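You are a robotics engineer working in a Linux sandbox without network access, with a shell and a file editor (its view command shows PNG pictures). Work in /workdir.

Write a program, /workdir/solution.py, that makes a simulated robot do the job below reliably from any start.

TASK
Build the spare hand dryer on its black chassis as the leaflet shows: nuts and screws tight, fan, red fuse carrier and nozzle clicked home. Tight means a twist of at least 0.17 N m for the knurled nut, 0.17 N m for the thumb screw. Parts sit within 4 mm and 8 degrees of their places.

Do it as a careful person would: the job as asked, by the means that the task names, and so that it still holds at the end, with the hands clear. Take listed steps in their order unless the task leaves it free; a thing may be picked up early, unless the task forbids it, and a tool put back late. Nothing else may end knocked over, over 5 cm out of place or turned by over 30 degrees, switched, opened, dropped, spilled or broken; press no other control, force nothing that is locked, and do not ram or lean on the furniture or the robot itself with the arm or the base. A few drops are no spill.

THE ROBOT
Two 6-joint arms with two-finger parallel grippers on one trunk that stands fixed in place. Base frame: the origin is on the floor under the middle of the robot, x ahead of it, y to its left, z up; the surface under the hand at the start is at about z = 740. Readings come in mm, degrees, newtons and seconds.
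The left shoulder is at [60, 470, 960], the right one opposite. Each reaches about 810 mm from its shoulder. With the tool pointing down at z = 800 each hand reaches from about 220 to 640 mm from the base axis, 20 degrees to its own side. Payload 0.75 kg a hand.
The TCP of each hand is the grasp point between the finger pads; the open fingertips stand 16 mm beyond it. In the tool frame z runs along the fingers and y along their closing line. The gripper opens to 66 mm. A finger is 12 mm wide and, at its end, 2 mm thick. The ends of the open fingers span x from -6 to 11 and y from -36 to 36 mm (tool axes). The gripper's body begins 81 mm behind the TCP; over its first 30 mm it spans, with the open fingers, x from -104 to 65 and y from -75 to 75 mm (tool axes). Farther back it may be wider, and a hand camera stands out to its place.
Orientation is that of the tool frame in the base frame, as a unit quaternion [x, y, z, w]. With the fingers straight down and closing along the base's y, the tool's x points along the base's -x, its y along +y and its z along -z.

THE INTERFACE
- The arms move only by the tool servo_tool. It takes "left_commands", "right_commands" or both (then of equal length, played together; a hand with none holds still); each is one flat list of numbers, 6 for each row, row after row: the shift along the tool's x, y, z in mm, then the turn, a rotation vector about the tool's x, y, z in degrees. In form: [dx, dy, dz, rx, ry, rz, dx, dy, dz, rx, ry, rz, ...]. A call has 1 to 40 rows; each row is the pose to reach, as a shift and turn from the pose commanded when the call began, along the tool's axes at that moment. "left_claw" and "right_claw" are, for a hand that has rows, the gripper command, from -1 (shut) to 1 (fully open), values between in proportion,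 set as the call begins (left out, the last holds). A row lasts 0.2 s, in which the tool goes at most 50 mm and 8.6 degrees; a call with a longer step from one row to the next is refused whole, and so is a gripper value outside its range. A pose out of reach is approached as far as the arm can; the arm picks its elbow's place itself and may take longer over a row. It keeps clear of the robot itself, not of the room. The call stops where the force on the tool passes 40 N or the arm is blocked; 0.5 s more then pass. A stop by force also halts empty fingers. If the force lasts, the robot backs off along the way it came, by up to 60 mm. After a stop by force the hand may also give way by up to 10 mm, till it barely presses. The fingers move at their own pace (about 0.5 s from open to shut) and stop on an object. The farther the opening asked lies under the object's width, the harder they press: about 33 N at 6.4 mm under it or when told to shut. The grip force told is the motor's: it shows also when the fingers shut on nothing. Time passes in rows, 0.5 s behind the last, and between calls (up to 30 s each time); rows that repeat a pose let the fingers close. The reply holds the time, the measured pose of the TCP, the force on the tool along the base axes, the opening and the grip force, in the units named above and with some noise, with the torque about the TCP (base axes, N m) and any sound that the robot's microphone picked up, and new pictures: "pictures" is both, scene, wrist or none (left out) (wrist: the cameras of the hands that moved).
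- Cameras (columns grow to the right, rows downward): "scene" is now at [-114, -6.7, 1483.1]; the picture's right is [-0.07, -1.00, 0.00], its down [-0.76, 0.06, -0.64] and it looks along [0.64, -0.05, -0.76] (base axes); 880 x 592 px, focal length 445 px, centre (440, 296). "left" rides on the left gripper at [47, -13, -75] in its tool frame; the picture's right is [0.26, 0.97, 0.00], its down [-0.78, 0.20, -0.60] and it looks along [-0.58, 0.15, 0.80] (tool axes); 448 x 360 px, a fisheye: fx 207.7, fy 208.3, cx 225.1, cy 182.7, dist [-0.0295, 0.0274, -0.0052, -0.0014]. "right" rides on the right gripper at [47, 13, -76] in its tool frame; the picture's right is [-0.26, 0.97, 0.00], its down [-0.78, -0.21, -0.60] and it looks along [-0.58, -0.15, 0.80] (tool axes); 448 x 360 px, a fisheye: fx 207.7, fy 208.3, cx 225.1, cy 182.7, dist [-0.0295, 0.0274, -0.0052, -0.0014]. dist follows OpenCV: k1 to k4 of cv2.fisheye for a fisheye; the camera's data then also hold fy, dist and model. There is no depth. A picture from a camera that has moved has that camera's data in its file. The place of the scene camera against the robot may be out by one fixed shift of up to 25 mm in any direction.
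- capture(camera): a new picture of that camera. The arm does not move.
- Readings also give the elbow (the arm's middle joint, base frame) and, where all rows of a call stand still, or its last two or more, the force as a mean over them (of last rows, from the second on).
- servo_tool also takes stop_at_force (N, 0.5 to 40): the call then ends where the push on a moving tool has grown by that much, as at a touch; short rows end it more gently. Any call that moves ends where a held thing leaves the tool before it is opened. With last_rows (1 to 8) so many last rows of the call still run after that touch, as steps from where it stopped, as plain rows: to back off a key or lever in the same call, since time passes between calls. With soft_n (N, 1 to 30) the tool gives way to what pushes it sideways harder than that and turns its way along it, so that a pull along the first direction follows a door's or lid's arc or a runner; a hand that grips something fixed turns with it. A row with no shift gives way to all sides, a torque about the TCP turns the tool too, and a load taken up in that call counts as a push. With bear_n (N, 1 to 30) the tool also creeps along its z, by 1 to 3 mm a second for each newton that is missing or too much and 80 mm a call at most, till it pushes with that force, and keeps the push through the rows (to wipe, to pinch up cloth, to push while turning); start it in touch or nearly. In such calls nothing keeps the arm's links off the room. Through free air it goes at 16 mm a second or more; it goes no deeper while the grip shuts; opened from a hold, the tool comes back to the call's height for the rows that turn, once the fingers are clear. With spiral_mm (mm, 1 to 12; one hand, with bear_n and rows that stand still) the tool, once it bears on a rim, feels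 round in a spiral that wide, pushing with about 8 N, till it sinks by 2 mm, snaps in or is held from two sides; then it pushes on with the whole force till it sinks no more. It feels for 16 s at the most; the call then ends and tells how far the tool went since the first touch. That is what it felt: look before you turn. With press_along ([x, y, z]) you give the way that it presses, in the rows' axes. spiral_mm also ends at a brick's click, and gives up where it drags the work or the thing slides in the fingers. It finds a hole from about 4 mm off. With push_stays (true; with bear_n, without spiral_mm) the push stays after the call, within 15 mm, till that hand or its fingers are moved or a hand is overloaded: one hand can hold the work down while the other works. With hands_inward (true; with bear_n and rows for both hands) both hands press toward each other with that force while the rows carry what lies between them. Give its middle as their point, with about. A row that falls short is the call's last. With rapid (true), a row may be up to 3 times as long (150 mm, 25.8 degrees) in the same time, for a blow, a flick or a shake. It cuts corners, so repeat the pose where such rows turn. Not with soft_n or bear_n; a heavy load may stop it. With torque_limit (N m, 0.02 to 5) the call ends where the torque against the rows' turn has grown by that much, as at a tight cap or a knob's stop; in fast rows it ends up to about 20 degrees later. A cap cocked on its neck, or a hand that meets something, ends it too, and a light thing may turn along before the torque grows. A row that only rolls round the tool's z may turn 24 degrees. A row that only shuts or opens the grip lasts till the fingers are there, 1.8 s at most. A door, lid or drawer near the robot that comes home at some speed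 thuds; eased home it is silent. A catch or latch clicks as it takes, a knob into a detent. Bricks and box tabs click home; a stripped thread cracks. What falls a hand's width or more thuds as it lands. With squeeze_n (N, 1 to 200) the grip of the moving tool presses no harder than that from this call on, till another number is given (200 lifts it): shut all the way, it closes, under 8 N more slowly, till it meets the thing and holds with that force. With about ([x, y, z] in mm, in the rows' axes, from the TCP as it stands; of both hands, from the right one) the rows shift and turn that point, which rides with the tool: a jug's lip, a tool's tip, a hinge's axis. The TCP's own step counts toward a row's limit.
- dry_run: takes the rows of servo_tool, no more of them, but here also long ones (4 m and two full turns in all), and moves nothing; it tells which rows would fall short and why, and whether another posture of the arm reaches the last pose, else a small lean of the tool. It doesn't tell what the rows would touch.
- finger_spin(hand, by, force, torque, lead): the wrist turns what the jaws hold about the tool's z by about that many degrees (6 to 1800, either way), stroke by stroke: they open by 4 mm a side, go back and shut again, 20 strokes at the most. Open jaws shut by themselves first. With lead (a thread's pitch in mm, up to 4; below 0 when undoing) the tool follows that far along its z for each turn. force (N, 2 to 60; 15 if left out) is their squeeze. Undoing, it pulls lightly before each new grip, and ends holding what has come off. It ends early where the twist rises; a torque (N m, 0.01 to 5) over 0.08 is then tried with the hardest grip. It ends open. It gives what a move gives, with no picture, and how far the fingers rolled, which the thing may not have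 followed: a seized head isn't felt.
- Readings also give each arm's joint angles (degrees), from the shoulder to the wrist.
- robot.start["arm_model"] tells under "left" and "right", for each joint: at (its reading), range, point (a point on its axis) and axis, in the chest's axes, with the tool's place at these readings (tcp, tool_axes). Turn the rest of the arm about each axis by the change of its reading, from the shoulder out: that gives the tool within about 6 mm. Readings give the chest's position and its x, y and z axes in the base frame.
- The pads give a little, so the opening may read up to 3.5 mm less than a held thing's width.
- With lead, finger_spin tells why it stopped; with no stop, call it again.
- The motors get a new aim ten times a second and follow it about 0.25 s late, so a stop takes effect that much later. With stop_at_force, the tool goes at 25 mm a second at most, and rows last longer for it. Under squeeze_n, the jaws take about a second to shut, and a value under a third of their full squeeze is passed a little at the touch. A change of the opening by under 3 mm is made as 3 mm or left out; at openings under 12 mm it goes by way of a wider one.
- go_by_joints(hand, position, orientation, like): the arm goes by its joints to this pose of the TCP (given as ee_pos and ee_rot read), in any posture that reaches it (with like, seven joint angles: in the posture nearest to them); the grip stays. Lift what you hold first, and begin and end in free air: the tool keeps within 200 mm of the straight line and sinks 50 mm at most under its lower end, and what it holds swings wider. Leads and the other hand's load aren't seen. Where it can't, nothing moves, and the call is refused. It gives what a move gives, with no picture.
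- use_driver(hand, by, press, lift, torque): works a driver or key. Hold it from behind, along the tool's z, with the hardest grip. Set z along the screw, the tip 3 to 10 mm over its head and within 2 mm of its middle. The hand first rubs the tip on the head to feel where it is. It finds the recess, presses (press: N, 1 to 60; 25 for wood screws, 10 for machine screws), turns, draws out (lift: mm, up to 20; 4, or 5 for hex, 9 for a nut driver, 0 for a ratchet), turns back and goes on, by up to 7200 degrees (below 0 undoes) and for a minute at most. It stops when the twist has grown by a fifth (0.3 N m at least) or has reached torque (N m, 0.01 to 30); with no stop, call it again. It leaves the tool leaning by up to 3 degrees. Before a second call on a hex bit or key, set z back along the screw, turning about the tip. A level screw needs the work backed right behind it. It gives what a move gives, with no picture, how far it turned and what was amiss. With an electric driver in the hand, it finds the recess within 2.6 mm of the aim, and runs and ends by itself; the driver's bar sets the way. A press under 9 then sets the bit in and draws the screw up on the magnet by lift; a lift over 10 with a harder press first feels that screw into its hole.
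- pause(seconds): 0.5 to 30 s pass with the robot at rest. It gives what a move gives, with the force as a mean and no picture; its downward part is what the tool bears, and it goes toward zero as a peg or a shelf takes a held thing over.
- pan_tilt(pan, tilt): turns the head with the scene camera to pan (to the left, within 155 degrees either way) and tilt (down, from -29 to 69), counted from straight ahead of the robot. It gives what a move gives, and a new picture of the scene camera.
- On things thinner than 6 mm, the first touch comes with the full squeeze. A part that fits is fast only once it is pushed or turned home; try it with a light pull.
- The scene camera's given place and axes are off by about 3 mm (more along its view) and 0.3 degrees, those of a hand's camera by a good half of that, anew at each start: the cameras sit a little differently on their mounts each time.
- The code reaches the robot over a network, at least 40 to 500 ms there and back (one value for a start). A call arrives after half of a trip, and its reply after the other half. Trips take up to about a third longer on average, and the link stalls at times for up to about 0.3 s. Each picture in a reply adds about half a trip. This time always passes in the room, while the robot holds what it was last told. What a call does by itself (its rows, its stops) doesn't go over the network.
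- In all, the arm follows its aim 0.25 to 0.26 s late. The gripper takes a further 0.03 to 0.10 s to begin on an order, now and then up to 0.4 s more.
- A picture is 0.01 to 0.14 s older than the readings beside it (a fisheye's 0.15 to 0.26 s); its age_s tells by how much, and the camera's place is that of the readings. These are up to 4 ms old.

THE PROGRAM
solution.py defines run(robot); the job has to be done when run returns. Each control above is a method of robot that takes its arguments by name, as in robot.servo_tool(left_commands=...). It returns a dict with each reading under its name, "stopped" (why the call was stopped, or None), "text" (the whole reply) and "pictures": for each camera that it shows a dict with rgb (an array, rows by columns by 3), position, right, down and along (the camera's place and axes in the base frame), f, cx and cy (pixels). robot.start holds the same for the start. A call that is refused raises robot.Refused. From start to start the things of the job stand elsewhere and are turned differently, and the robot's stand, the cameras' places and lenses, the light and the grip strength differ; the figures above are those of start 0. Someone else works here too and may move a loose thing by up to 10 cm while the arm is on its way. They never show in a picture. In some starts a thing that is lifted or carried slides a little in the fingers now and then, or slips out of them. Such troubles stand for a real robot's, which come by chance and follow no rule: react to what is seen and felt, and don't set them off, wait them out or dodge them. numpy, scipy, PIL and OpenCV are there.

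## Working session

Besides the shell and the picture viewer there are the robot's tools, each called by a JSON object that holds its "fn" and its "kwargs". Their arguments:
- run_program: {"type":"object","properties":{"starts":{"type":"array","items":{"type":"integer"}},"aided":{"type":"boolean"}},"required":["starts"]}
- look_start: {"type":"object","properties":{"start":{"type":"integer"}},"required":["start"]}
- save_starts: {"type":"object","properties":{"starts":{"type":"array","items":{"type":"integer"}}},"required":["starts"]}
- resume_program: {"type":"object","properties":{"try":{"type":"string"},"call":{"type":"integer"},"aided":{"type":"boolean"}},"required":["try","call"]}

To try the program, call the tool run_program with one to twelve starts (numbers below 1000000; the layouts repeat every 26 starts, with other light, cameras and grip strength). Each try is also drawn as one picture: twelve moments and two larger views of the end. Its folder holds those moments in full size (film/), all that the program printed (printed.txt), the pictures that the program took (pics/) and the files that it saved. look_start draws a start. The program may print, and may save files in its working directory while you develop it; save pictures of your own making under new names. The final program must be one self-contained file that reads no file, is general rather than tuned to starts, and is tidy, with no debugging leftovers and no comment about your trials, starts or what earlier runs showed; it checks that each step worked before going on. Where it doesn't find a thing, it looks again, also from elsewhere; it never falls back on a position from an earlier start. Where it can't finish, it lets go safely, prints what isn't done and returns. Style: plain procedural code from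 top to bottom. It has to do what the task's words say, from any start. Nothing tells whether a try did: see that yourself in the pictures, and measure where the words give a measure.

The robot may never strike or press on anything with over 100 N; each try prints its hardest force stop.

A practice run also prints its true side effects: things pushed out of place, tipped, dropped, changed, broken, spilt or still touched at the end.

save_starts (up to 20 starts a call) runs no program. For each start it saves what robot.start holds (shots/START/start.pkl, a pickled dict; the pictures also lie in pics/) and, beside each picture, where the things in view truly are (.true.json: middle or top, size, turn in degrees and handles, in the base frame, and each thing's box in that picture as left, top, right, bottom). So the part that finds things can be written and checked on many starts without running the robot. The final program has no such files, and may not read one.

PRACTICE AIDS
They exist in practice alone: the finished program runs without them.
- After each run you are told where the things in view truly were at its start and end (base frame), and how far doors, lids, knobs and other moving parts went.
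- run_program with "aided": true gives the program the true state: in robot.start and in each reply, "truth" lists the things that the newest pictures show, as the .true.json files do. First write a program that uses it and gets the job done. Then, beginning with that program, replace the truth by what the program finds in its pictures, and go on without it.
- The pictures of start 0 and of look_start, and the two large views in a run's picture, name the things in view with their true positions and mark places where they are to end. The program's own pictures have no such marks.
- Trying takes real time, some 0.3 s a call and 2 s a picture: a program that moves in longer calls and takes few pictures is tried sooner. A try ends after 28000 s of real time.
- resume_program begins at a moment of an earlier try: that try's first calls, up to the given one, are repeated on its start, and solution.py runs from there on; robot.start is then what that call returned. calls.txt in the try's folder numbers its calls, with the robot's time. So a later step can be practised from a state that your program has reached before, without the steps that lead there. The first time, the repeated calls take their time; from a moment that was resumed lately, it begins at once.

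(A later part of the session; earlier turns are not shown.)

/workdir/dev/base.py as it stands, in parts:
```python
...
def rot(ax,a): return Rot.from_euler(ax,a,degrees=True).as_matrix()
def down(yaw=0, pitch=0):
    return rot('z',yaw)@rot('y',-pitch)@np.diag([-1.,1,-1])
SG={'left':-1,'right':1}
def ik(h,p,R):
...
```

View /workdir/pics/m.png

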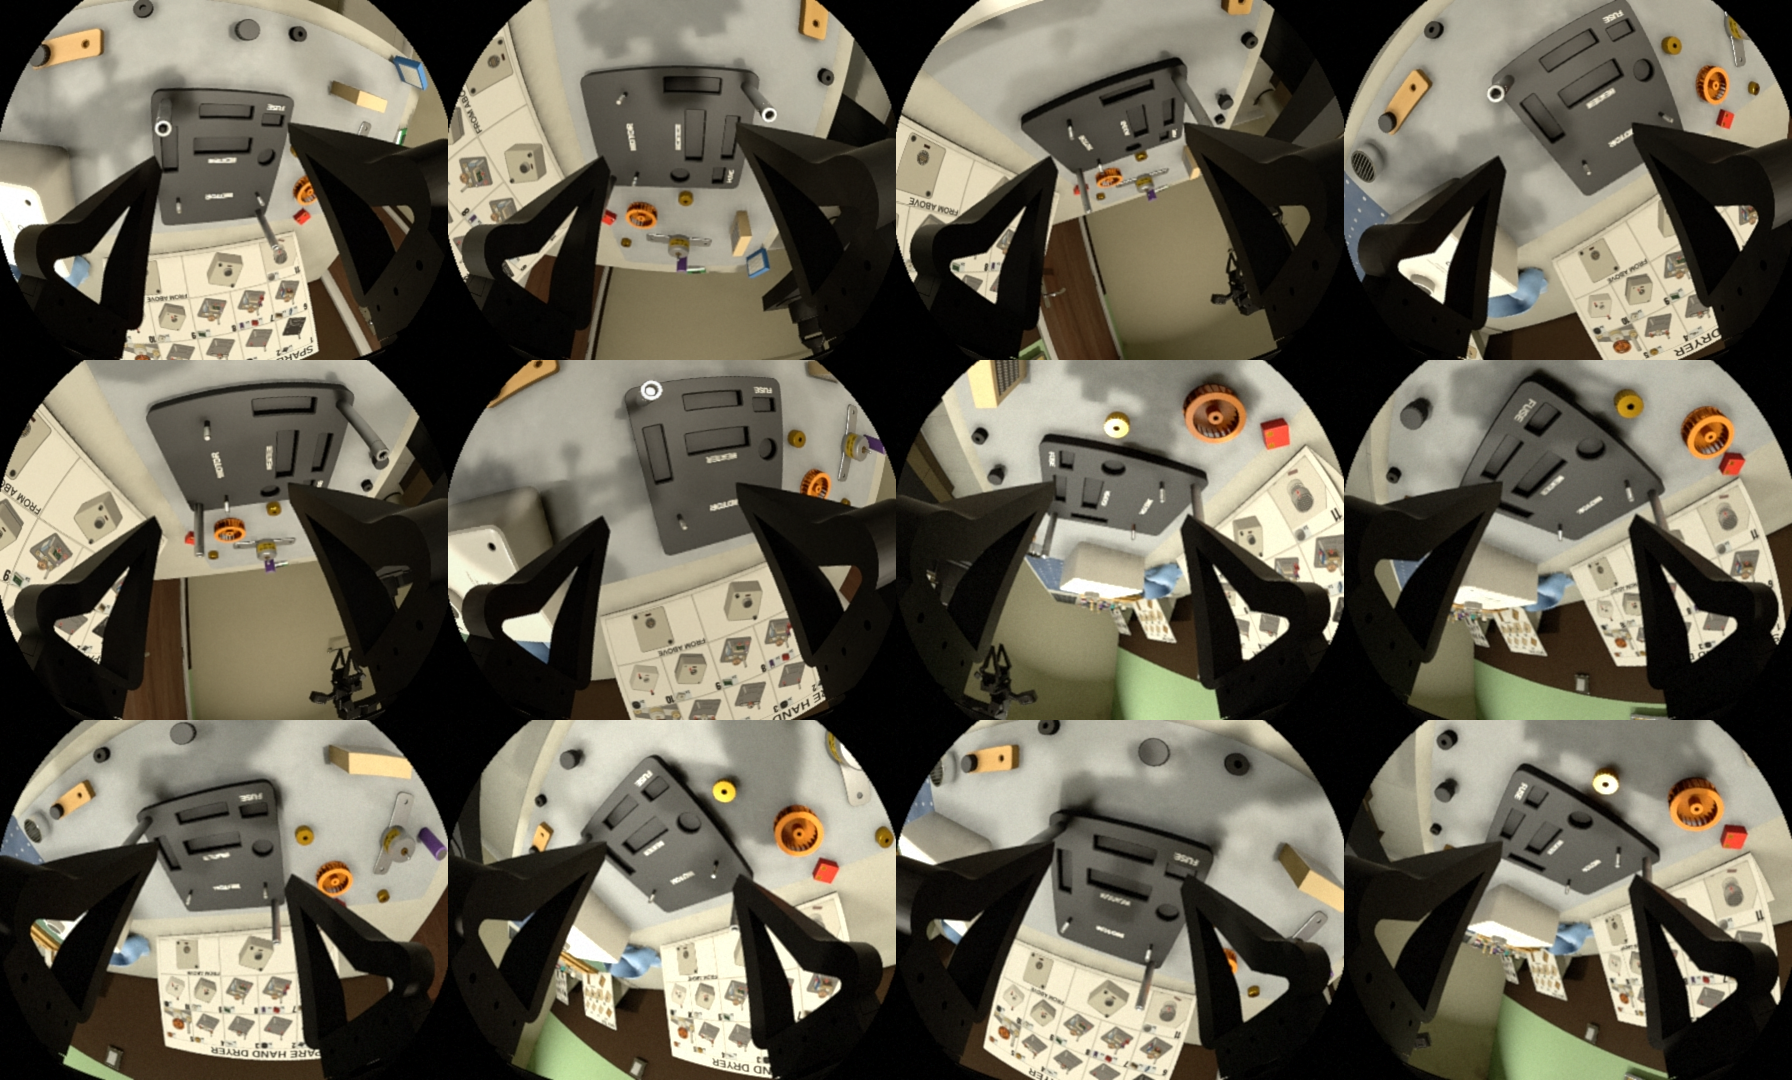

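```bash
cd /workdir; cat > dev/an1.py <<'EOF'
exec(open('dev/base.py').read())
import sys
L=pickle.load(open(sys.argv[1],'rb'))
def P(r,h): return np.array(r[h+'_ee_pos'],float), Rot.from_quat(r[h+'_ee_rot']).as_matrix()
def fk(h,q):
    s=SG[h]; R1=rot('z',s*q[0])@rot('y',q[1]-78.77); R2=R1@rot('y',q[2]-11.22)
    R=R2@rot('x',s*q[3])@rot('y',q[4])@rot('x',s*q[5])
    return np.array([60,-470*s,960])+305.9*R1[:,0]+300*R2[:,0]+199.7*R[:,0], np.column_stack([-R[:,2],R[:,1],R[:,0]])
def jac(h,q):
    p,R=fk(h,q); J=[]
    for i in range(6):
        d=np.zeros(6); d[i]=1e-3; p2,R2=fk(h,q+d)
        J.append(np.r_[(p2-p)/1000,Rot.from_matrix(R2@R.T).as_rotvec()]/np.radians(1e-3))
    return np.array(J).T
for h in ('right','left'):
    C=P(L[0][2],h); C=(C[0],down(0)); qp=ik(h,*P(L[0][2],h))
    for i,(n,k,r) in enumerate(L):
        if n=='servo_tool' and h+'_commands' in k:
            c=np.array(k[h+'_commands'][-6:]); C=(C[0]+C[1]@c[:3],C[1]@Rot.from_rotvec(c[3:],degrees=True).as_matrix())
            q=ik(h,*P(r,h)); qc=ik(h,*C)
            if q is None or qc is None: continue
            tau=jac(h,q).T@np.r_[r[h+'_wrist_force'],r[h+'_ft_torque']]
            print(h[0],i,'dq',(q-qp).round(1),'c-q',qc-q,'tau',tau)
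            qp=q
EOF
python3 dev/an1.py runs/005_start0/log.pkl | head -56
```

```text
r 2 dq [-20.1  10.3  15.2  13.2 -36.5 -44.4] c-q [-0.15 -0.08  0.63  0.03 -1.58 -0.12] tau [ 0.41 -0.75  0.95  0.04  1.16  0.06]
r 4 dq [  5.2  25.  -44.2 -26.6  23.1 -28.9] c-q [ 0.26 -0.94  1.39 -0.59 -1.89  0.43] tau [-1.12  2.44  4.79  0.19  4.39  0.13]
r 6 dq [-10.2 -15.9  27.8  17.6 -15.3 -55.6] c-q [-0.11 -1.97  1.31  0.03 -1.52 -0.32] tau [ 0.18  0.4  -3.1   0.12 -2.95  0.09]
r 8 dq [  6.2 -15.5  32.9 -18.8 -30.6  86.7] c-q [ 0.24 -1.01  0.48 -0.97 -1.11  1.42] tau [-0.51  0.62 -2.75 -0.36 -1.94 -0.08]
r 10 dq [ -27.    12.6  -15.2   54.9   25.  -107.3] c-q [-0.17 -0.06  0.01  0.79 -0.96 -1.02] tau [ 1.27  0.33  3.07 -0.57  2.12  0.04]
r 12 dq [ 18.1  13.8 -35.  -25.4  18.2  34.1] c-q [-0.11 -0.7   1.04 -0.12 -1.7   0.33] tau [ 1.    2.63  4.98 -0.19  3.84 -0.09]
r 14 dq [  6.1 -13.7  23.3  -9.4 -17.1 111.3] c-q [ 0.35 -1.69  1.01 -0.36 -1.61  0.72] tau [-0.83  0.09 -4.04 -0.19 -3.28 -0.08]
r 16 dq [  12.9    4.7   -5.8  -22.7   11.4 -103.9] c-q [ 0.28 -1.65  0.87 -0.49 -1.04  0.39] tau [ 0.88  0.19 -3.7   0.05 -3.47  0.16]
r 18 dq [-27.5   3.   -1.2  45.6 -14.4 -31.8] c-q [ 0.06 -0.02 -0.13  0.6  -1.18 -0.51] tau [ 1.89  0.81  3.81 -0.2   2.97  0.08]
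r 20 dq [ 29.6 -23.4  36.8 -47.3 -15.1  90.5] c-q [ 0.06 -0.67  0.34 -0.48 -1.07  1.33] tau [ 0.68  0.55 -3.05 -0.1  -2.24 -0.04]
r 22 dq [-21.   16.9 -28.7  30.1  17.4  14.5] c-q [-0.15 -0.26  0.31  0.25 -1.52  0.35] tau [ 0.6   0.89  3.78 -0.26  2.62 -0.15]
r 24 dq [ 10.8   8.  -22.7 -17.3  22.6 -47.9] c-q [ 0.07 -1.03  1.7  -0.17 -2.36 -0.18] tau [-0.57  2.2   4.59  0.14  3.52  0.11]
r 26 dq [  3.5 -13.3  27.6  -1.6 -28.1  78.4] c-q [ 0.27 -1.72  1.11 -0.35 -1.69  1.01] tau [ 0.4  -0.13 -3.65 -0.13 -2.66 -0.12]
r 28 dq [ -27.4    8.2   -5.9   43.1    8.5 -128.2] c-q [-0.27 -0.45  0.72  0.86 -1.66 -1.21] tau [ 2.02  0.43  3.28 -0.28  2.59  0.08]
r 30 dq [ 17.9  -0.9  -6.7 -40.6  -3.   22.3] c-q [-0.09 -0.54  0.4  -0.22 -1.28  0.63] tau [-0.53  1.81  4.11 -0.05  2.67 -0.09]
r 32 dq [ -4.9  -4.3   8.3   8.7  -2.1 -15.9] c-q [-0.18 -1.8   1.19  0.26 -1.35 -0.42] tau [ 0.03 -0.06 -3.91  0.06 -3.19  0.05]
r 34 dq [-0.   0.2 -1.9 10.1  0.1 56.2] c-q [-0.2  -0.78  1.49  0.35 -2.08  0.33] tau [ 0.24 -1.63 -1.16  0.02 -0.15 -0.16]
r 36 dq [ 10.8   5.2  -2.3 -11.9   5.  -23.8] c-q [ 0.1  -0.04 -0.07 -0.13 -1.26 -0.06] tau [0.   1.66 4.61 0.11 3.07 0.14]
r 38 dq [ -0.    2.1 -16.7  -8.7  24.9 -26. ] c-q [ 0.09 -0.68  1.09 -0.13 -1.61  0.13] tau [-0.86  1.29  4.15 -0.04  3.42  0.12]
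r 40 dq [-19.7   1.6   5.1  22.9  -9.9  -2.4] c-q [-0.03 -0.64  1.5   0.43 -1.77 -0.66] tau [ 0.08 -0.84  0.58 -0.06  1.03  0.12]
r 42 dq [ 11.1 -23.4  46.   -2.5 -38.5  15.5] c-q [ 0.17 -0.92  0.69 -0.17 -1.6   0.4 ] tau [-0.62  0.3  -2.87  0.02 -1.82 -0.06]
r 44 dq [ 18.3  32.4 -60.7 -28.1  51.1  42.3] c-q [-0.02 -0.44  0.75 -0.46 -1.32  0.84] tau [-1.28  1.93  4.58  0.12  4.03 -0.13]
r 46 dq [ -6.7 -20.4  38.8  12.9 -35.   10.6] c-q [-0.25 -1.26  0.68  0.11 -1.44  0.68] tau [ 0.44 -0.09 -3.88 -0.09 -2.81 -0.17]
r 47 dq [ 0.  -0.1  0.1  0.2 -0.1  0.1] c-q [-0.35 -1.07  0.37 -0.08 -1.24  0.5 ] tau [ 0.41  1.02 -0.9  -0.08 -1.1  -0.15]
r 48 dq [-0.2 -0.   0.   0.2  0.1 -0.2] c-q [-0.27 -0.9   0.13 -0.26 -1.21  0.56] tau [ 0.45  1.68  0.51  0.   -0.35 -0.11]
r 49 dq [-0.1 -0.  -0.1 -0.1  0.2  0.2] c-q [-0.27 -0.72  0.04 -0.12 -1.34  0.28] tau [ 0.78  2.09  2.56  0.18  1.02 -0.03]
r 50 dq [-0.1  0.  -0.1  0.   0.1 -0.1] c-q [-0.24 -0.61 -0.04 -0.12 -1.38  0.27] tau [ 0.65  2.12  2.85  0.2   1.2  -0.03]
r 51 dq [-0.  -0.1  0.1  0.1 -0.2 -0.1] c-q [-0.12 -0.66  0.1  -0.21 -1.32  0.43] tau [ 0.24  1.43  1.6   0.01  0.67 -0.05]
r 52 dq [-0.   0.  -0.1  0.   0.1 -0. ] c-q [-0.03 -0.81  0.39 -0.23 -1.46  0.53] tau [ 0.17  0.58  0.13 -0.01 -0.08 -0.04]
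r 53 dq [-0.  -0.   0.1  0.1 -0.3 -0.1] c-q [ 0.09 -0.9   0.56 -0.37 -1.22  0.75] tau [-0.19 -0.7  -2.79 -0.19 -1.7  -0.09]
r 54 dq [ 0.1  0.   0.  -0.1  0.   0.3] c-q [ 0.12 -1.04  0.77 -0.25 -1.34  0.58] tau [ 0.   -0.38 -3.19 -0.17 -2.16 -0.15]
r 55 dq [-0.   0.   0.3  0.1 -0.2 -0. ] c-q [ 0.23 -1.19  0.68 -0.33 -1.21  0.72] tau [ 0.14 -0.37 -3.73 -0.07 -2.59 -0.1 ]
r 56 dq [ 0.   0.   0.2 -0.1  0.1  0.1] c-q [ 0.27 -1.34  0.67 -0.23 -1.35  0.72] tau [-0.54 -0.17 -4.1  -0.27 -2.91 -0.09]
r 57 dq [ 0.  -0.1  0.1  0.2  0.   0.1] c-q [ 0.32 -1.15  0.37 -0.4  -1.29  0.74] tau [-0.24  1.9  -0.15 -0.13 -0.94 -0.11]
r 58 dq [ 0.  -0.  -0.  -0.   0.1  0. ] c-q [ 0.4  -1.    0.19 -0.42 -1.25  0.81] tau [-0.91  1.4  -0.19 -0.34 -0.78 -0.09]
r 59 dq [ 0.1 -0.   0.  -0.   0.   0.2] c-q [ 0.42 -0.83 -0.07 -0.41 -1.17  0.69] tau [-0.37  2.09  2.02 -0.11  0.6  -0.07]
r 60 dq [ 0.1  0.  -0.3 -0.1  0.2  0. ] c-q [ 0.36 -0.71 -0.04 -0.36 -1.22  0.75] tau [-0.56  1.94  2.51 -0.2   1.04 -0.08]
r 61 dq [ 0.  -0.  -0.  -0.1 -0.1  0.1] c-q [ 0.25 -0.83  0.22 -0.28 -1.26  0.61] tau [-0.43  0.43 -1.03 -0.22 -0.87 -0.12]
r 62 dq [-0.  -0.1  0.1  0.1 -0.2 -0. ] c-q [ 0.18 -0.9   0.36 -0.32 -1.17  0.56] tau [-0.54 -0.09 -2.2  -0.22 -1.5  -0.04]
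r 63 dq [ 0.   0.1 -0.1 -0.   0.   0. ] c-q [ 0.08 -1.09  0.69 -0.3  -1.31  0.46] tau [-0.21 -0.41 -2.88 -0.11 -1.87  0.01]
r 64 dq [-0.  -0.1  0.3 -0.  -0.2 -0. ] c-q [ 0.01 -1.1   0.61 -0.29 -1.23  0.38] tau [ 0.03 -0.19 -3.31  0.   -2.31  0.02]
r 65 dq [ 0.   0.1  0.1 -0.1  0.   0.1] c-q [-0.09 -1.29  0.75 -0.21 -1.34  0.24] tau [ 0.59 -0.69 -3.99  0.21 -2.64  0.03]
r 66 dq [-0.  -0.   0.3  0.1 -0.1 -0.1] c-q [-0.14 -1.4   0.65 -0.31 -1.33  0.23] tau [ 0.25  0.24 -2.96  0.15 -2.26  0.13]
r 67 dq [-0.  -0.1  0.1  0.   0.  -0. ] c-q [-0.14 -1.42  0.52 -0.31 -1.18  0.23] tau [ 0.49  0.98 -2.23  0.22 -2.09  0.11]
r 68 dq [-0.  -0.  -0.1 -0.1  0.3 -0. ] c-q [-0.12 -1.47  0.56 -0.25 -1.32  0.23] tau [ 0.36  0.89 -2.15  0.17 -2.02  0.11]
r 69 dq [-0.  -0.3  0.2  0.1 -0.1 -0. ] c-q [-0.1  -1.29  0.31 -0.31 -1.1   0.26] tau [ 0.47  0.7  -2.31  0.2  -2.09  0.07]
r 70 dq [ 0.1 -0.   0.  -0.2  0.2  0.1] c-q [-0.17 -1.34  0.19 -0.12 -1.14  0.12] tau [ 0.42  1.76 -0.32  0.19 -1.02  0.08]
r 71 dq [-0.1 -0.   0.   0.1 -0.  -0.1] c-q [-0.12 -1.22  0.26 -0.25 -1.26  0.23] tau [-0.09  1.49  0.11  0.03 -0.5   0.07]
r 72 dq [-0.   0.  -0.1  0.1 -0.1 -0.1] c-q [-0.08 -1.17  0.41 -0.32 -1.32  0.3 ] tau [-0.02  0.07 -2.23  0.03 -1.62  0.06]
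r 73 dq [ 0.  -0.   0.  -0.1 -0.1  0. ] c-q [-0.1  -1.07  0.48 -0.26 -1.38  0.26] tau [ 0.21 -0.02 -2.01  0.12 -1.39  0.09]
r 74 dq [ 0.  -0.   0.  -0.1 -0.1  0. ] c-q [-0.12 -0.98  0.54 -0.2  -1.43  0.21] tau [ 0.29  0.11 -1.35  0.12 -0.97  0.03]
r 75 dq [ 0.  -0.   0.  -0.1 -0.1  0.2] c-q [-0.14 -0.88  0.62 -0.13 -1.51  0.05] tau [ 0.4   0.32 -1.14  0.13 -0.91  0.02]
r 76 dq [-0.   0.  -0.   0.1 -0.1 -0.1] c-q [-0.11 -0.82  0.74 -0.19 -1.54  0.12] tau [ 0.35 -0.42 -2.55  0.13 -1.65  0.08]
r 77 dq [-26.6 -49.   31.5   2.2  26.2  11.9] c-q [ 0.05 -0.93  1.49  0.03 -1.26  0.62] tau [ 0.28 -0.36 -2.39  0.28 -1.33  0.14]
l 1 dq [-20.6 -29.2  24.8   0.3   3.  -20.2] c-q [-0.35 -1.35  1.79  0.15 -1.35 -0.25] tau [-0.06 -0.29 -2.77  0.01 -1.68  0.16]
l 78 dq [ 13.2  57.5 -40.8  26.9 -32.6 -88.9] c-q [ 0.16 -0.23  0.03  0.56 -1.18 -1.1 ] tau [ 0.42  0.4   2.57 -0.2   1.84  0.1 ]Exception ignored on flushing sys.stdout:
BrokenPipeError: [Errno 32] Broken pipe
```

```bash
cd /workdir; sed -i 's/C=P(L\[0\]\[2\],h); C=(C\[0\],down(0));/C=P(L[0][2],h);/' dev/an1.py; python3 dev/an1.py runs/005_start0/log.pkl | cut -d t -f1 | sed -n '1,23p;55,80p'
```

```text
r 2 dq [-20.1  10.3  15.2  13.2 -36.5 -44.4] c-q [-0.07  0.23  0.14 -0.53 -0.3   0.06] 
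r 4 dq [  5.2  25.  -44.2 -26.6  23.1 -28.9] c-q [ 0.37 -0.38  0.78 -0.84 -0.8  -0.1 ] 
r 6 dq [-10.2 -15.9  27.8  17.6 -15.3 -55.6] c-q [ 0.02 -1.46  0.55 -0.49 -0.19 -0.36] 
r 8 dq [  6.2 -15.5  32.9 -18.8 -30.6  86.7] c-q [ 0.27 -0.88  0.13 -0.88  0.15  0.68] 
r 10 dq [ -27.    12.6  -15.2   54.9   25.  -107.3] c-q [-0.08  0.07 -0.64 -0.54 -0.02  0.05] 
r 12 dq [ 18.1  13.8 -35.  -25.4  18.2  34.1] c-q [ 0.02 -0.12  0.17 -0.71 -0.38  0.5 ] 
r 14 dq [  6.1 -13.7  23.3  -9.4 -17.1 111.3] c-q [ 0.45 -1.27  0.42 -0.82 -0.33  0.68] 
r 16 dq [  12.9    4.7   -5.8  -22.7   11.4 -103.9] c-q [ 0.35 -1.33  0.63 -0.59 -0.07 -0.18] 
r 18 dq [-27.5   3.   -1.2  45.6 -14.4 -31.8] c-q [ 0.18  0.34 -0.82 -0.43 -0.03  0.12] 
r 20 dq [ 29.6 -23.4  36.8 -47.3 -15.1  90.5] c-q [ 0.05 -0.59  0.11 -0.15  0.1   0.42] 
r 22 dq [-21.   16.9 -28.7  30.1  17.4  14.5] c-q [-0.05  0.09 -0.26 -0.42 -0.27  0.53] 
r 24 dq [ 10.8   8.  -22.7 -17.3  22.6 -47.9] c-q [ 0.19 -0.41  0.9  -0.5  -1.09 -0.54] 
r 26 dq [  3.5 -13.3  27.6  -1.6 -28.1  78.4] c-q [ 0.34 -1.36  0.65 -0.45 -0.48  0.57] 
r 28 dq [ -27.4    8.2   -5.9   43.1    8.5 -128.2] c-q [-0.14 -0.15 -0.01 -0.27 -0.6  -0.35] 
r 30 dq [ 17.9  -0.9  -6.7 -40.6  -3.   22.3] c-q [ 0.03 -0.06 -0.26 -0.59 -0.03  0.33] 
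r 32 dq [ -4.9  -4.3   8.3   8.7  -2.1 -15.9] c-q [-0.05 -1.36  0.45 -0.33 -0.01 -0.43] 
r 34 dq [-0.   0.2 -1.9 10.1  0.1 56.2] c-q [-0.07 -0.34  0.75 -0.36 -0.77  0.59] 
r 36 dq [ 10.8   5.2  -2.3 -11.9   5.  -23.8] c-q [ 0.18  0.25 -0.33 -0.48 -0.15 -0.22] 
r 38 dq [ -0.    2.1 -16.7  -8.7  24.9 -26. ] c-q [ 0.22 -0.01  0.18 -0.5  -0.3  -0.25] 
r 40 dq [-19.7   1.6   5.1  22.9  -9.9  -2.4] c-q [ 0.14 -0.08  0.48 -0.34 -0.38 -0.35] 
r 42 dq [ 11.1 -23.4  46.   -2.5 -38.5  15.5] c-q [ 0.2  -0.84  0.25 -1.07 -0.21  0.8 ] 
r 44 dq [ 18.3  32.4 -60.7 -28.1  51.1  42.3] c-q [ 0.07 -0.1   0.61 -0.67 -0.45  0.34] 
r 46 dq [ -6.7 -20.4  38.8  12.9 -35.   10.6] c-q [-0.19 -1.02  0.38 -0.14 -0.25  0.43] 
l 1 dq [-20.6 -29.2  24.8   0.3   3.  -20.2] c-q [-0.06 -0.36  0.27 -0.28  0.32 -0.16] 
l 78 dq [ 13.2  57.5 -40.8  26.9 -32.6 -88.9] c-q [ 0.22  0.19 -0.28  0.06 -0.16 -0.59] 
l 80 dq [ 15.2   1.7  -8.5 -29.    2.4 112.7] c-q [ 0.13  0.13 -0.19  0.32 -0.28  0.1 ] 
l 82 dq [  1.9  -0.4   7.3  -4.4 -12.8 -54. ] c-q [ 0.32 -1.5   0.88  0.14 -0.9  -0.5 ] 
l 84 dq [  9.1  -8.3   8.6 -10.2   7.9  65.7] c-q [ 0.19 -1.08  0.21  0.28 -0.17  0.18] 
l 86 dq [ -4.1  13.9 -31.    9.9  21.5 -26. ] c-q [-0.27 -0.1   0.3   0.43 -0.6  -0.35] 
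l 88 dq [ -7.9  -7.1  13.3  11.2  -7.9 -35. ] c-q [-0.21 -1.62  0.97  0.44 -0.59 -0.37] 
l 90 dq [ -7.6   6.3  -8.   10.6   3.7 -12.8] c-q [ 0.1  -0.08  0.28  0.19 -0.51 -0.3 ] 
l 92 dq [ 17.7   6.3  -7.4 -29.9  -9.1  65.7] c-q [ 0.    0.25 -0.56 -0.17  0.01  0.54] 
l 94 dq [-2.6 -0.1  1.5 17.2  6.5  2.2] c-q [-0.25 -1.82  1.04  0.48 -0.53 -0.04] 
l 96 dq [ -25.2    7.   -13.2   29.3    9.  -119.4] c-q [-0.1  -0.01 -0.01  0.33  0.06 -0.64] 
l 98 dq [  8.4 -24.4  46.4  -6.8 -31.5  23.2] c-q [ 0.15 -1.2   0.24 -0.24 -0.17  0.62] 
l 100 dq [ 19.6  -3.7   6.8 -50.9  -7.4  75.3] c-q [ 0.12 -0.56  0.03  0.1  -0.21  0.51] 
l 102 dq [-1.6  0.  -4.4 14.9 12.1 -9.8] c-q [-0.23 -0.15 -0.59  0.56  0.18 -0.54] 
l 104 dq [-12.6  -2.2   2.8  25.9  -5.6 -37.8] c-q [-0.04 -1.14  0.48  0.17 -0.19 -0.39] 
l 106 dq [ 26.   11.6 -19.6 -44.1  22.5  81.6] c-q [ 0.07 -0.01 -0.07  0.21 -0.42  0.5 ] 
l 108 dq [-12.1   9.2 -14.1   8.8  -8.6 -21.1] c-q [ 0.   -0.21  0.38  0.24 -0.61 -0.11] 
l 110 dq [-8.1  0.8 -6.2 27.6 20.8 -8.4] c-q [-0.18 -0.44  0.86  0.53 -0.92 -0.64] 
l 112 dq [ -7.    6.8 -11.8   2.2  -7.3 -63.8] c-q [-0.08 -0.26  0.61  0.25 -0.97 -0.51] 
l 114 dq [ 1.8 -0.1  2.3 -9.1  4.7 13.5] c-q [ 0.18 -1.92  1.23  0.13 -0.7   0.17] 
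l 116 dq [  6.8 -26.4  47.2   0.3 -35.8  26. ] c-q [ 0.14 -1.26  0.46  0.23 -0.29  0.45] 
l 118 dq [ 17.3  16.1 -30.4 -30.1  33.4  51.3] c-q [ 0.14 -0.21  0.28  0.04 -0.53  0.57] 
l 120 dq [-24.4   5.4 -16.4  41.2   4.1 -70. ] c-q [ 0.01 -0.47  1.06  0.24 -1.14 -0.51] 
l 122 dq [-24.7 -70.4  76.6 -10.9   8.3  28.3] c-q [ 0.2  -0.19  0.19 -0.64  0.43  0.55] 
```

```bash
cd /workdir; cat > dev/vis0.py <<'EOF'
exec(open('/workdir/dev/base.py').read())
def T(R=np.eye(3),p=(0,0,0)):
    M=np.eye(4); M[:3,:3]=R; M[:3,3]=p; return M
inv=np.linalg.inv
def tf(M,P): return np.asarray(P)@M[:3,:3].T+M[:3,3]
def ex(x): return T(Rot.from_rotvec(x[3:],degrees=True).as_matrix(),x[:3])
def lg(M): return np.r_[M[:3,3],Rot.from_matrix(M[:3,:3]).as_rotvec(degrees=True)]
def campose(c):
    R=np.column_stack([c['right'],c['down'],c['along']]); return T(Rot.from_matrix(R).as_matrix(),c['position'])
def toolpose(r,h): return T(Rot.from_quat(r[h+'_ee_rot']).as_matrix(),r[h+'_ee_pos'])
def proj(c,P):
    P=np.asarray(P,float)
    if c.get('model')=='fisheye':
        r=np.hypot(P[...,0],P[...,1])+1e-9; t=np.arctan2(r,P[...,2]); k=c['dist']; t2=t*t
        s=t*(1+t2*(k[0]+t2*(k[1]+t2*(k[2]+t2*k[3]))))/r
        return np.stack([c['f']*s*P[...,0]+c['cx'],c['fy']*s*P[...,1]+c['cy']],-1)-0.5
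    return np.stack([c['f']*P[...,0]/P[...,2]+c['cx'],c['f']*P[...,1]/P[...,2]+c['cy']],-1)-0.5
def rays(c,U):
    U=np.asarray(U,float)+0.5
    x=(U[...,0]-c['cx'])/c['f']; y=(U[...,1]-c['cy'])/c.get('fy',c['f'])
    if c.get('model')=='fisheye':
        td=np.hypot(x,y)+1e-9; t=td.copy(); k=c['dist']
        for _ in range(8): t2=t*t; t=td/(1+t2*(k[0]+t2*(k[1]+t2*(k[2]+t2*k[3]))))
        return np.stack([x/td*np.sin(t),y/td*np.sin(t),np.cos(t)],-1)
    d=np.stack([x,y,np.ones_like(x)],-1); return d/np.linalg.norm(d,axis=-1,keepdims=True)
def sample(im,U):
    U=np.asarray(U,np.float32); sh=U.shape[:-1]; U2=U.reshape(-1,sh[-1],2)
    return cv2.remap(im,U2[...,0],U2[...,1],cv2.INTER_LINEAR,borderMode=cv2.BORDER_REPLICATE).reshape(sh+im.shape[2:])
def ortho(c,C,z,x0,x1,y0,y1,res):
    # top view: up=+x, left=+y ; C camera pose in the frame
    xs=np.arange(x1,x0,-res); ys=np.arange(y1,y0,-res); X,Y=np.meshgrid(xs,ys,indexing='ij')
    U=proj(c,tf(inv(C),np.stack([X,Y,np.full_like(X,z)],-1)))
    return cv2.remap(c['rgb'],U[...,0].astype('f4'),U[...,1].astype('f4'),cv2.INTER_CUBIC),U
def tile(ims,n):
    ims=list(ims)
    while len(ims)%n: ims.append(ims[0]*0)
    return np.vstack([np.hstack(ims[i:i+n]) for i in range(0,len(ims),n)])
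def out(im,name='m'): cv2.imwrite(f'/workdir/pics/{name}.png',np.ascontiguousarray(im[...,::-1]))
EOF
cat > dev/an2.py <<'EOF'
exec(open('/workdir/dev/vis0.py').read())
L=pickle.load(open('runs/005_start0/log.pkl','rb'))
caps=[(k['camera'],r) for n,k,r in L if n=='capture']
CH=T(p=[520,-70,749])
ims=[]
for h,r in caps[0:12:2]+caps[22:34:2]:
    c=r['pictures'][h]; C=inv(CH)@campose(c)
    im,_=ortho(c,C,14,-140,140,-130,130,0.8)
    cv2.rectangle(im,(int(45/.8),int(40/.8)),(int(215/.8),int(240/.8)),(255,0,0),1)
    ims.append(im)
out(tile(ims,4))
EOF
python3 dev/an2.py
```

```text
(no output)
```

View /workdir/pics/m.png

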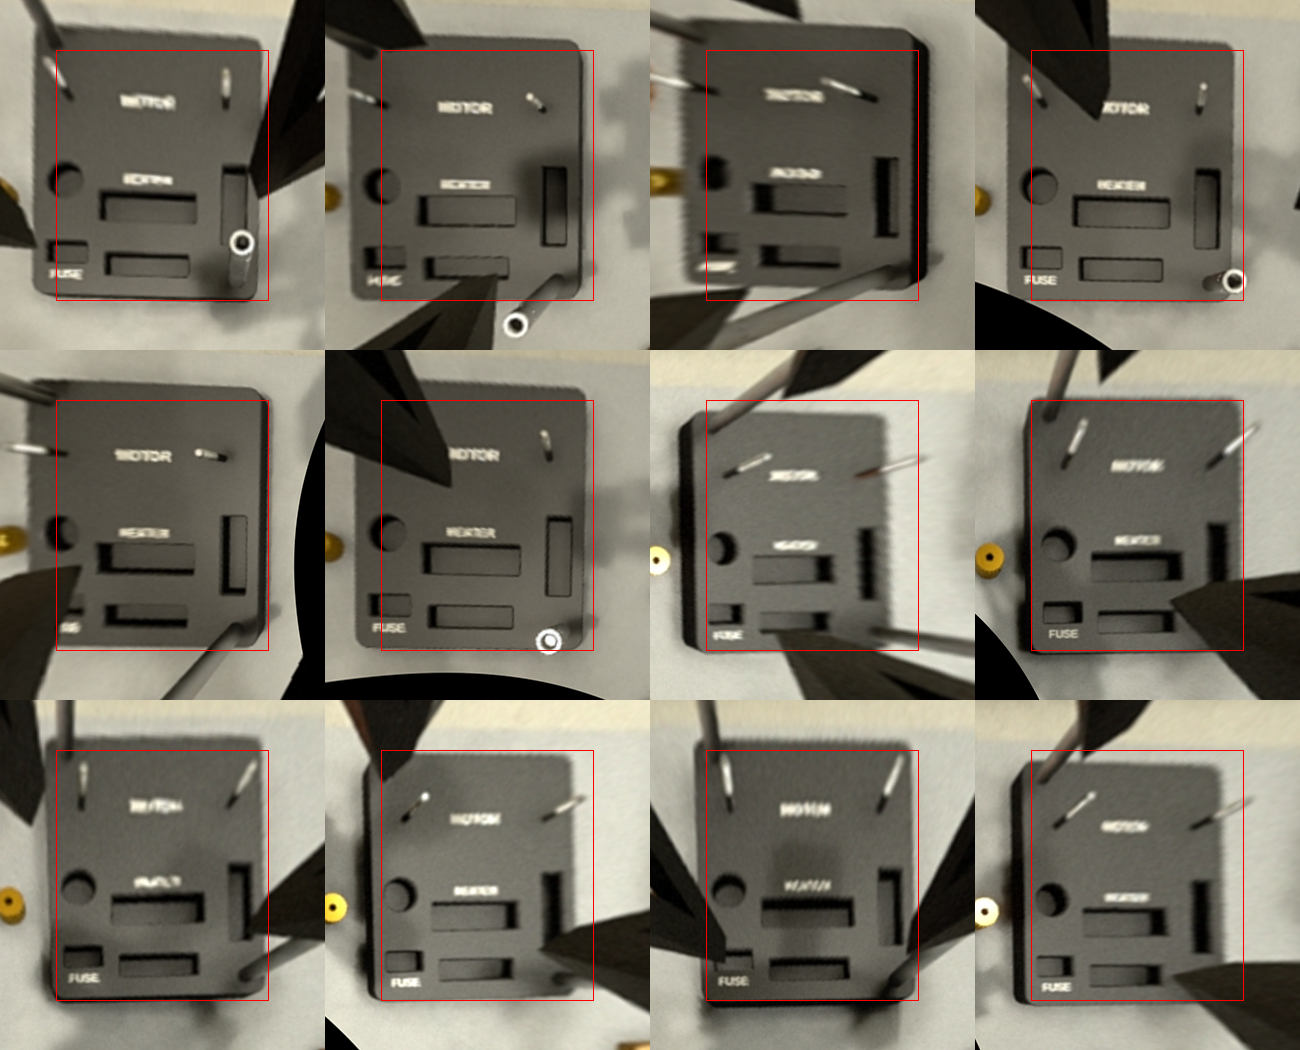

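```bash
cd /workdir; cat > dev/edge0.py <<'EOF'
exec(open('/workdir/dev/vis0.py').read())
def circle(r,n=24,c=(0,0)):
    a=np.arange(n)*2*np.pi/n; return np.c_[np.cos(a),np.sin(a)]*r*(1+ (1-np.cos(np.pi/n))*0.6)+c
def rect(a,b,r=0,c=(0,0)):
    if r==0: return np.array([[a,b],[-a,b],[-a,-b],[a,-b]])/2+c
    P=[]
    for k,(sx,sy) in enumerate([(1,1),(-1,1),(-1,-1),(1,-1)]):
        for t in np.radians(k*90+np.linspace(0,90,5)): P.append([sx*(a/2-r)+r*np.cos(t),sy*(b/2-r)+r*np.sin(t)])
    return np.array(P)+c
def prism(o,z0,z1,M=np.eye(4),step=3,bottom=True,counts=None):
    """rows: point, tangent, normalA, normalB, sharp"""
    d=np.roll(o,-1,0)-o; l=np.linalg.norm(d,axis=1); t=np.c_[d/l[:,None],0*l]; n=np.c_[t[:,1],-t[:,0],0*l]
    E=[]; up=np.array([0,0,1.])
    for i in range(len(o)):
        k=max(1,int(round(l[i]/step))) if counts is None else counts[i]
        for s in (np.arange(k)+.5)/k:
            E.append([*(o[i]+d[i]*s),z1,*t[i],*up,*n[i],1])
            if bottom: E.append([*(o[i]+d[i]*s),z0,*t[i],*-up,*n[i],1])
        k=max(1,int(round((z1-z0)/step))) if counts is None else counts[-1]
        for s in (np.arange(k)+.5)/k: E.append([*o[i],z0+(z1-z0)*s,*up,*n[i-1],*n[i],n[i]@n[i-1]<.8])
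    E=np.array(E,float); E[:,:3]=tf(M,E[:,:3])
    for j in (3,6,9): E[:,j:j+3]=E[:,j:j+3]@M[:3,:3].T
    N=np.vstack([n,up,-up]); D=np.r_[(n[:,:2]*o).sum(1),z1,-z0]; N=N@M[:3,:3].T
    return E,np.c_[N,D+N@M[:3,3]]
def mark(o,z,counts):
    d=np.roll(o,-1,0)-o; l=np.linalg.norm(d,axis=1); E=[]
    for i in range(len(o)):
        for s in (np.arange(counts[i])+.5)/counts[i]: E.append([*(o[i]+d[i]*s),z,*d[i]/l[i],0,0,0,1,0,0,1,2])
    return np.array(E,float)
def hidden(P,eye,hulls):
    V=P-eye; L=np.linalg.norm(V,axis=1); bad=np.zeros(len(P),bool)
    for H in hulls:
        a=V@H[:,:3].T; b=H[:,3]-0.15-H[:,:3]@eye
        with np.errstate(all='ignore'): t=b/a
        t0=np.where(a<0,t,0).max(1); t1=np.where(a>0,t,1-0.3/L[:,None]).min(1)
        bad|=t0<t1
    return bad
def visible(E,eye,hulls):
    V=eye-E[:,:3]; fa=(V*E[:,6:9]).sum(1)>0; fb=(V*E[:,9:12]).sum(1)>0
    ok=np.where(E[:,12]>0,fa|fb,fa!=fb); i=np.nonzero(ok)[0]
    return i[~hidden(E[i,:3],eye,hulls)]
EOF
cat > dev/an3.py <<'EOF'
exec(open('/workdir/dev/edge0.py').read())
from scipy.optimize import least_squares
L=pickle.load(open('runs/005_start0/log.pkl','rb'))
caps=[(k['camera'],r) for n,k,r in L if n=='capture']
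CH=T(p=[520,-70,749])
fm={}
for h in ('left','right'):
    m=np.percentile([r['pictures'][h]['rgb'].max(2) for hh,r in caps if hh==h],80,axis=0)<50
    m=cv2.morphologyEx(m.astype('u1'),cv2.MORPH_CLOSE,np.ones((41,41),'u1'))
    fm[h]=cv2.dilate(m,np.ones((11,11),'u1'))
par=dict(H=14,rc=10,hx=-33,hy=0,ha=23,hb=73,sx=-76,sy=0,sa=17,sb=63,fx=-31,fy=-65.5,fa=61,fb=19,ux=-67,uy=60,ua=17,ub=31,cx=-13,cy=61,cr=13.5,tx=43,ty=58,tr=3,th=40,px=88,py=73,pr=6,ph=92)
def model(p):
    parts=[prism(rect(200,170,p['rc']),0,p['H'],counts=([1]*4+[24])*4+[2])]
    for s in (1,-1):
        parts.append(prism(circle(p['tr'],c=(p['tx'],s*p['ty'])),p['H'],p['th'],bottom=False,counts=[1]*24+[6]))
        parts.append(prism(circle(p['pr'],c=(s*p['px'],s*p['py'])),p['H'],p['ph'],bottom=False,counts=[1]*24+[16]))
    E=[x[0] for x in parts]
    for k in 'hsfu': E.append(mark(rect(p[k+'a'],p[k+'b'],c=(p[k+'x'],p[k+'y'])),p['H'],[max(4,int(par0[k+a]/4)) for a in 'abab']))
    E.append(mark(circle(p['cr'],c=(p['cx'],p['cy'])),p['H'],[1]*24))
    return np.vstack(E),[x[1] for x in parts]
par0=dict(par)
def measure(c,h,M,E,hulls,R):
    i=visible(E,inv(M)[:3,3],hulls); P=tf(M,E[i,:3]); U=proj(c,P); t=proj(c,P+E[i,3:6]@M[:3,:3].T*.3)-U
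    n=np.c_[t[:,1],-t[:,0]]/np.linalg.norm(t,axis=1)[:,None]; tt=np.c_[-n[:,1],n[:,0]]
    ok=(U[:,0]>3)&(U[:,0]<444)&(U[:,1]>3)&(U[:,1]<356)&(sample(fm[h],U[None])[0]==0)
    i,U,n,tt=i[ok],U[ok],n[ok],tt[ok]
    s=np.arange(-R-1,R+1.01,.5); g=c['rgb'].astype('f4').mean(2)
    pr=sum(sample(g,U[:,None]+n[:,None]*s[:,None]+tt[:,None]*k) for k in (-1.5,0,1.5))/3
    G=(pr[:,2:]-pr[:,:-2])/(pr[:,2:]+pr[:,:-2]+40); s=s[1:-1]
    G=np.where(E[i,12:13]==2,np.maximum(G*np.sign((n*0+1)[:,:1]),0)*0+abs(G),abs(G))
    pk=(G[:,1:-1]>=G[:,:-2])&(G[:,1:-1]>G[:,2:])
    k=(pk*np.minimum(G[:,1:-1],.08)*np.exp(-(s[1:-1]/R)**2)).argmax(1)+1; a=np.arange(len(k))
    off=s[k]+.25*(G[a,k-1]-G[a,k+1])/(G[a,k-1]-2*G[a,k]+G[a,k+1]-1e-9)
    ok=(G[a,k]>.025)&pk[a,k-1]
    return i[ok],(U+n*off[:,None])[ok],n[ok]
def fit(c,h,M,E,hulls,Rs):
    for R in Rs:
        i,U,n=measure(c,h,M,E,hulls,R)
        f=lambda x:((proj(c,tf(M@ex(x),E[i,:3]))-U)*n).sum(1)
        o=least_squares(f,np.zeros(6),loss='cauchy',f_scale=max(.4,R/6),diff_step=None); M=M@ex(o.x)
    return M,(abs(o.fun)<.7).sum(),len(i)
E,hulls=model(par)
Ms=[]
for h,r in caps:
    c=r['pictures'][h]; M0=inv(campose(c))@CH
    best=None
    for dx in (-12,0,12):
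      for dy in (0,12,24):
        o=fit(c,h,M0@T(p=[dx,dy,0]),E,hulls,[14,8,4,2])
        if best is None or o[1]>best[1]: best=o
    Ms.append(best[0]); print(best[1:],end=' ')
keys=list(par)
for it in range(3):
    E,hulls=model(par)
    Ms=[fit(r['pictures'][h],h,M,E,hulls,[3,2])[0] for (h,r),M in zip(caps,Ms)]
    obs=[measure(r['pictures'][h],h,M,E,hulls,3 if it<2 else 2) for (h,r),M in zip(caps,Ms)]
    for gn in range(4):
        E=model(par)[0]; dE=[(model({**par,k:par[k]+.01})[0][:,:3]) for k in keys]
        A=np.eye(len(keys))*.01; b=np.zeros(len(keys)); keep=[]
        for (h,r),M,(i,U,n) in zip(caps,Ms,obs):
            c=r['pictures'][h]; f=lambda M,P:((proj(c,tf(M,P[i]))-U)*n).sum(1)
            e=f(M,E[:,:3]); w=1/np.sqrt(1+(e/.5)**2)
            Jp=np.array([(f(M,d)-e)/.01 for d in dE]).T*w[:,None]; Jm=np.array([(f(M@ex(np.eye(6)[k]*.01),E[:,:3])-e)/.01 for k in range(6)]).T*w[:,None]
            Q=np.linalg.pinv(Jm); Jr=Jp-Jm@(Q@Jp); A+=Jr.T@Jr; b+=Jr.T@(e*w); keep.append((Q,Jp,e*w))
        d=-np.linalg.solve(A,b); par={k:par[k]+x for k,x in zip(keys,d)}
        Ms=[M@ex(-Q@(e+Jp@d)) for M,(Q,Jp,e) in zip(Ms,keep)]
    print('\n',{k:round(float(v),2) for k,v in par.items()},np.median(np.abs(np.concatenate([k[2] for k in keep]))))
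pickle.dump((par,Ms),open('dev/ch.pkl','wb'))
st=[];
for (h,r),M in zip(caps,Ms):
    c=r['pictures'][h]; im,U=ortho(c,inv(M),par['H'],-110,110,-95,95,.25); im=im.astype('f4'); im[sample(fm[h],U)>0]=np.nan
    if inv(M)[2,3]>150: st.append(im/np.nanmedian(im)*70)
E,hulls=model(par); ims=[]
for j in (0,6,24,30):
    h,r=caps[j]; c=r['pictures'][h]; M=Ms[j]; im=cv2.resize(c['rgb'],None,fx=2,fy=2,interpolation=cv2.INTER_CUBIC)
    for u in proj(c,tf(M,E[visible(E,inv(M)[:3,3],hulls),:3])): cv2.circle(im,tuple(((u+.5)*2).astype(int)),0,(255,0,0),-1)
    ims.append(im[20:460,200:700])
out(np.hstack([np.nan_to_num(np.nanmedian(st,0)*1.5).clip(0,255).astype('u1'),tile(ims,2)]))
EOF
time python3 dev/an3.py 2>&1 | grep -v Warn
```

```text
(np.int64(267), 434) (np.int64(240), 344) (np.int64(240), 402) (np.int64(284), 416) (np.int64(268), 427) (np.int64(290), 429) (np.int64(233), 352) (np.int64(253), 372) (np.int64(277), 441) (np.int64(241), 424) (np.int64(258), 362) (np.int64(258), 405) (np.int64(263), 359) (np.int64(294), 465) (np.int64(225), 371) (np.int64(251), 395) (np.int64(291), 422) (np.int64(226), 382) (np.int64(277), 341) (np.int64(242), 405) (np.int64(260), 345) (np.int64(233), 355) (np.int64(233), 372) (np.int64(273), 420) (np.int64(252), 354) (np.int64(280), 394) (np.int64(298), 397) (np.int64(250), 369) (np.int64(225), 334) (np.int64(237), 370) (np.int64(258), 383) (np.int64(208), 387) (np.int64(225), 351) (np.int64(244), 357) (np.int64(243), 369) (np.int64(240), 365) (np.int64(223), 371) (np.int64(261), 385) (np.int64(288), 379) (np.int64(248), 347) (np.int64(197), 262) (np.int64(270), 370) (np.int64(229), 403) (np.int64(259), 391) 
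 {'H': 12.32, 'rc': 10.44, 'hx': -32.72, 'hy': -0.43, 'ha': 22.86, 'hb': 72.18, 'sx': -76.0, 'sy': -0.29, 'sa': 17.33, 'sb': 62.5, 'fx': -29.26, 'fy': -65.69, 'fa': 60.15, 'fb': 18.66, 'ux': -67.62, 'uy': 59.46, 'ua': 16.59, 'ub': 30.37, 'cx': -14.25, 'cy': 61.33, 'cr': 12.84, 'tx': 44.33, 'ty': 57.74, 'tr': 2.56, 'th': 38.05, 'px': 87.26, 'py': 71.95, 'pr': 5.75, 'ph': 89.9} 0.31735122244510616

 {'H': 12.12, 'rc': 10.46, 'hx': -32.56, 'hy': -0.51, 'ha': 22.88, 'hb': 72.0, 'sx': -75.94, 'sy': -0.33, 'sa': 17.56, 'sb': 62.17, 'fx': -28.66, 'fy': -65.81, 'fa': 60.33, 'fb': 18.36, 'ux': -67.84, 'uy': 59.37, 'ua': 16.74, 'ub': 30.08, 'cx': -14.32, 'cy': 61.35, 'cr': 12.81, 'tx': 45.25, 'ty': 57.7, 'tr': 2.36, 'th': 37.93, 'px': 86.77, 'py': 70.91, 'pr': 5.55, 'ph': 89.24} 0.30890717445500154

 {'H': 12.03, 'rc': 10.48, 'hx': -32.43, 'hy': -0.49, 'ha': 22.95, 'hb': 71.91, 'sx': -75.83, 'sy': -0.29, 'sa': 17.73, 'sb': 62.06, 'fx': -28.35, 'fy': -65.95, 'fa': 60.43, 'fb': 18.07, 'ux': -67.82, 'uy': 59.31, 'ua': 16.85, 'ub': 29.96, 'cx': -14.23, 'cy': 61.33, 'cr': 12.74, 'tx': 45.72, 'ty': 57.7, 'tr': 2.34, 'th': 38.44, 'px': 86.45, 'py': 69.97, 'pr': 5.53, 'ph': 89.06} 0.28723552953089176
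real	0m31.395s
user	0m29.834s
sys	0m2.002s
```

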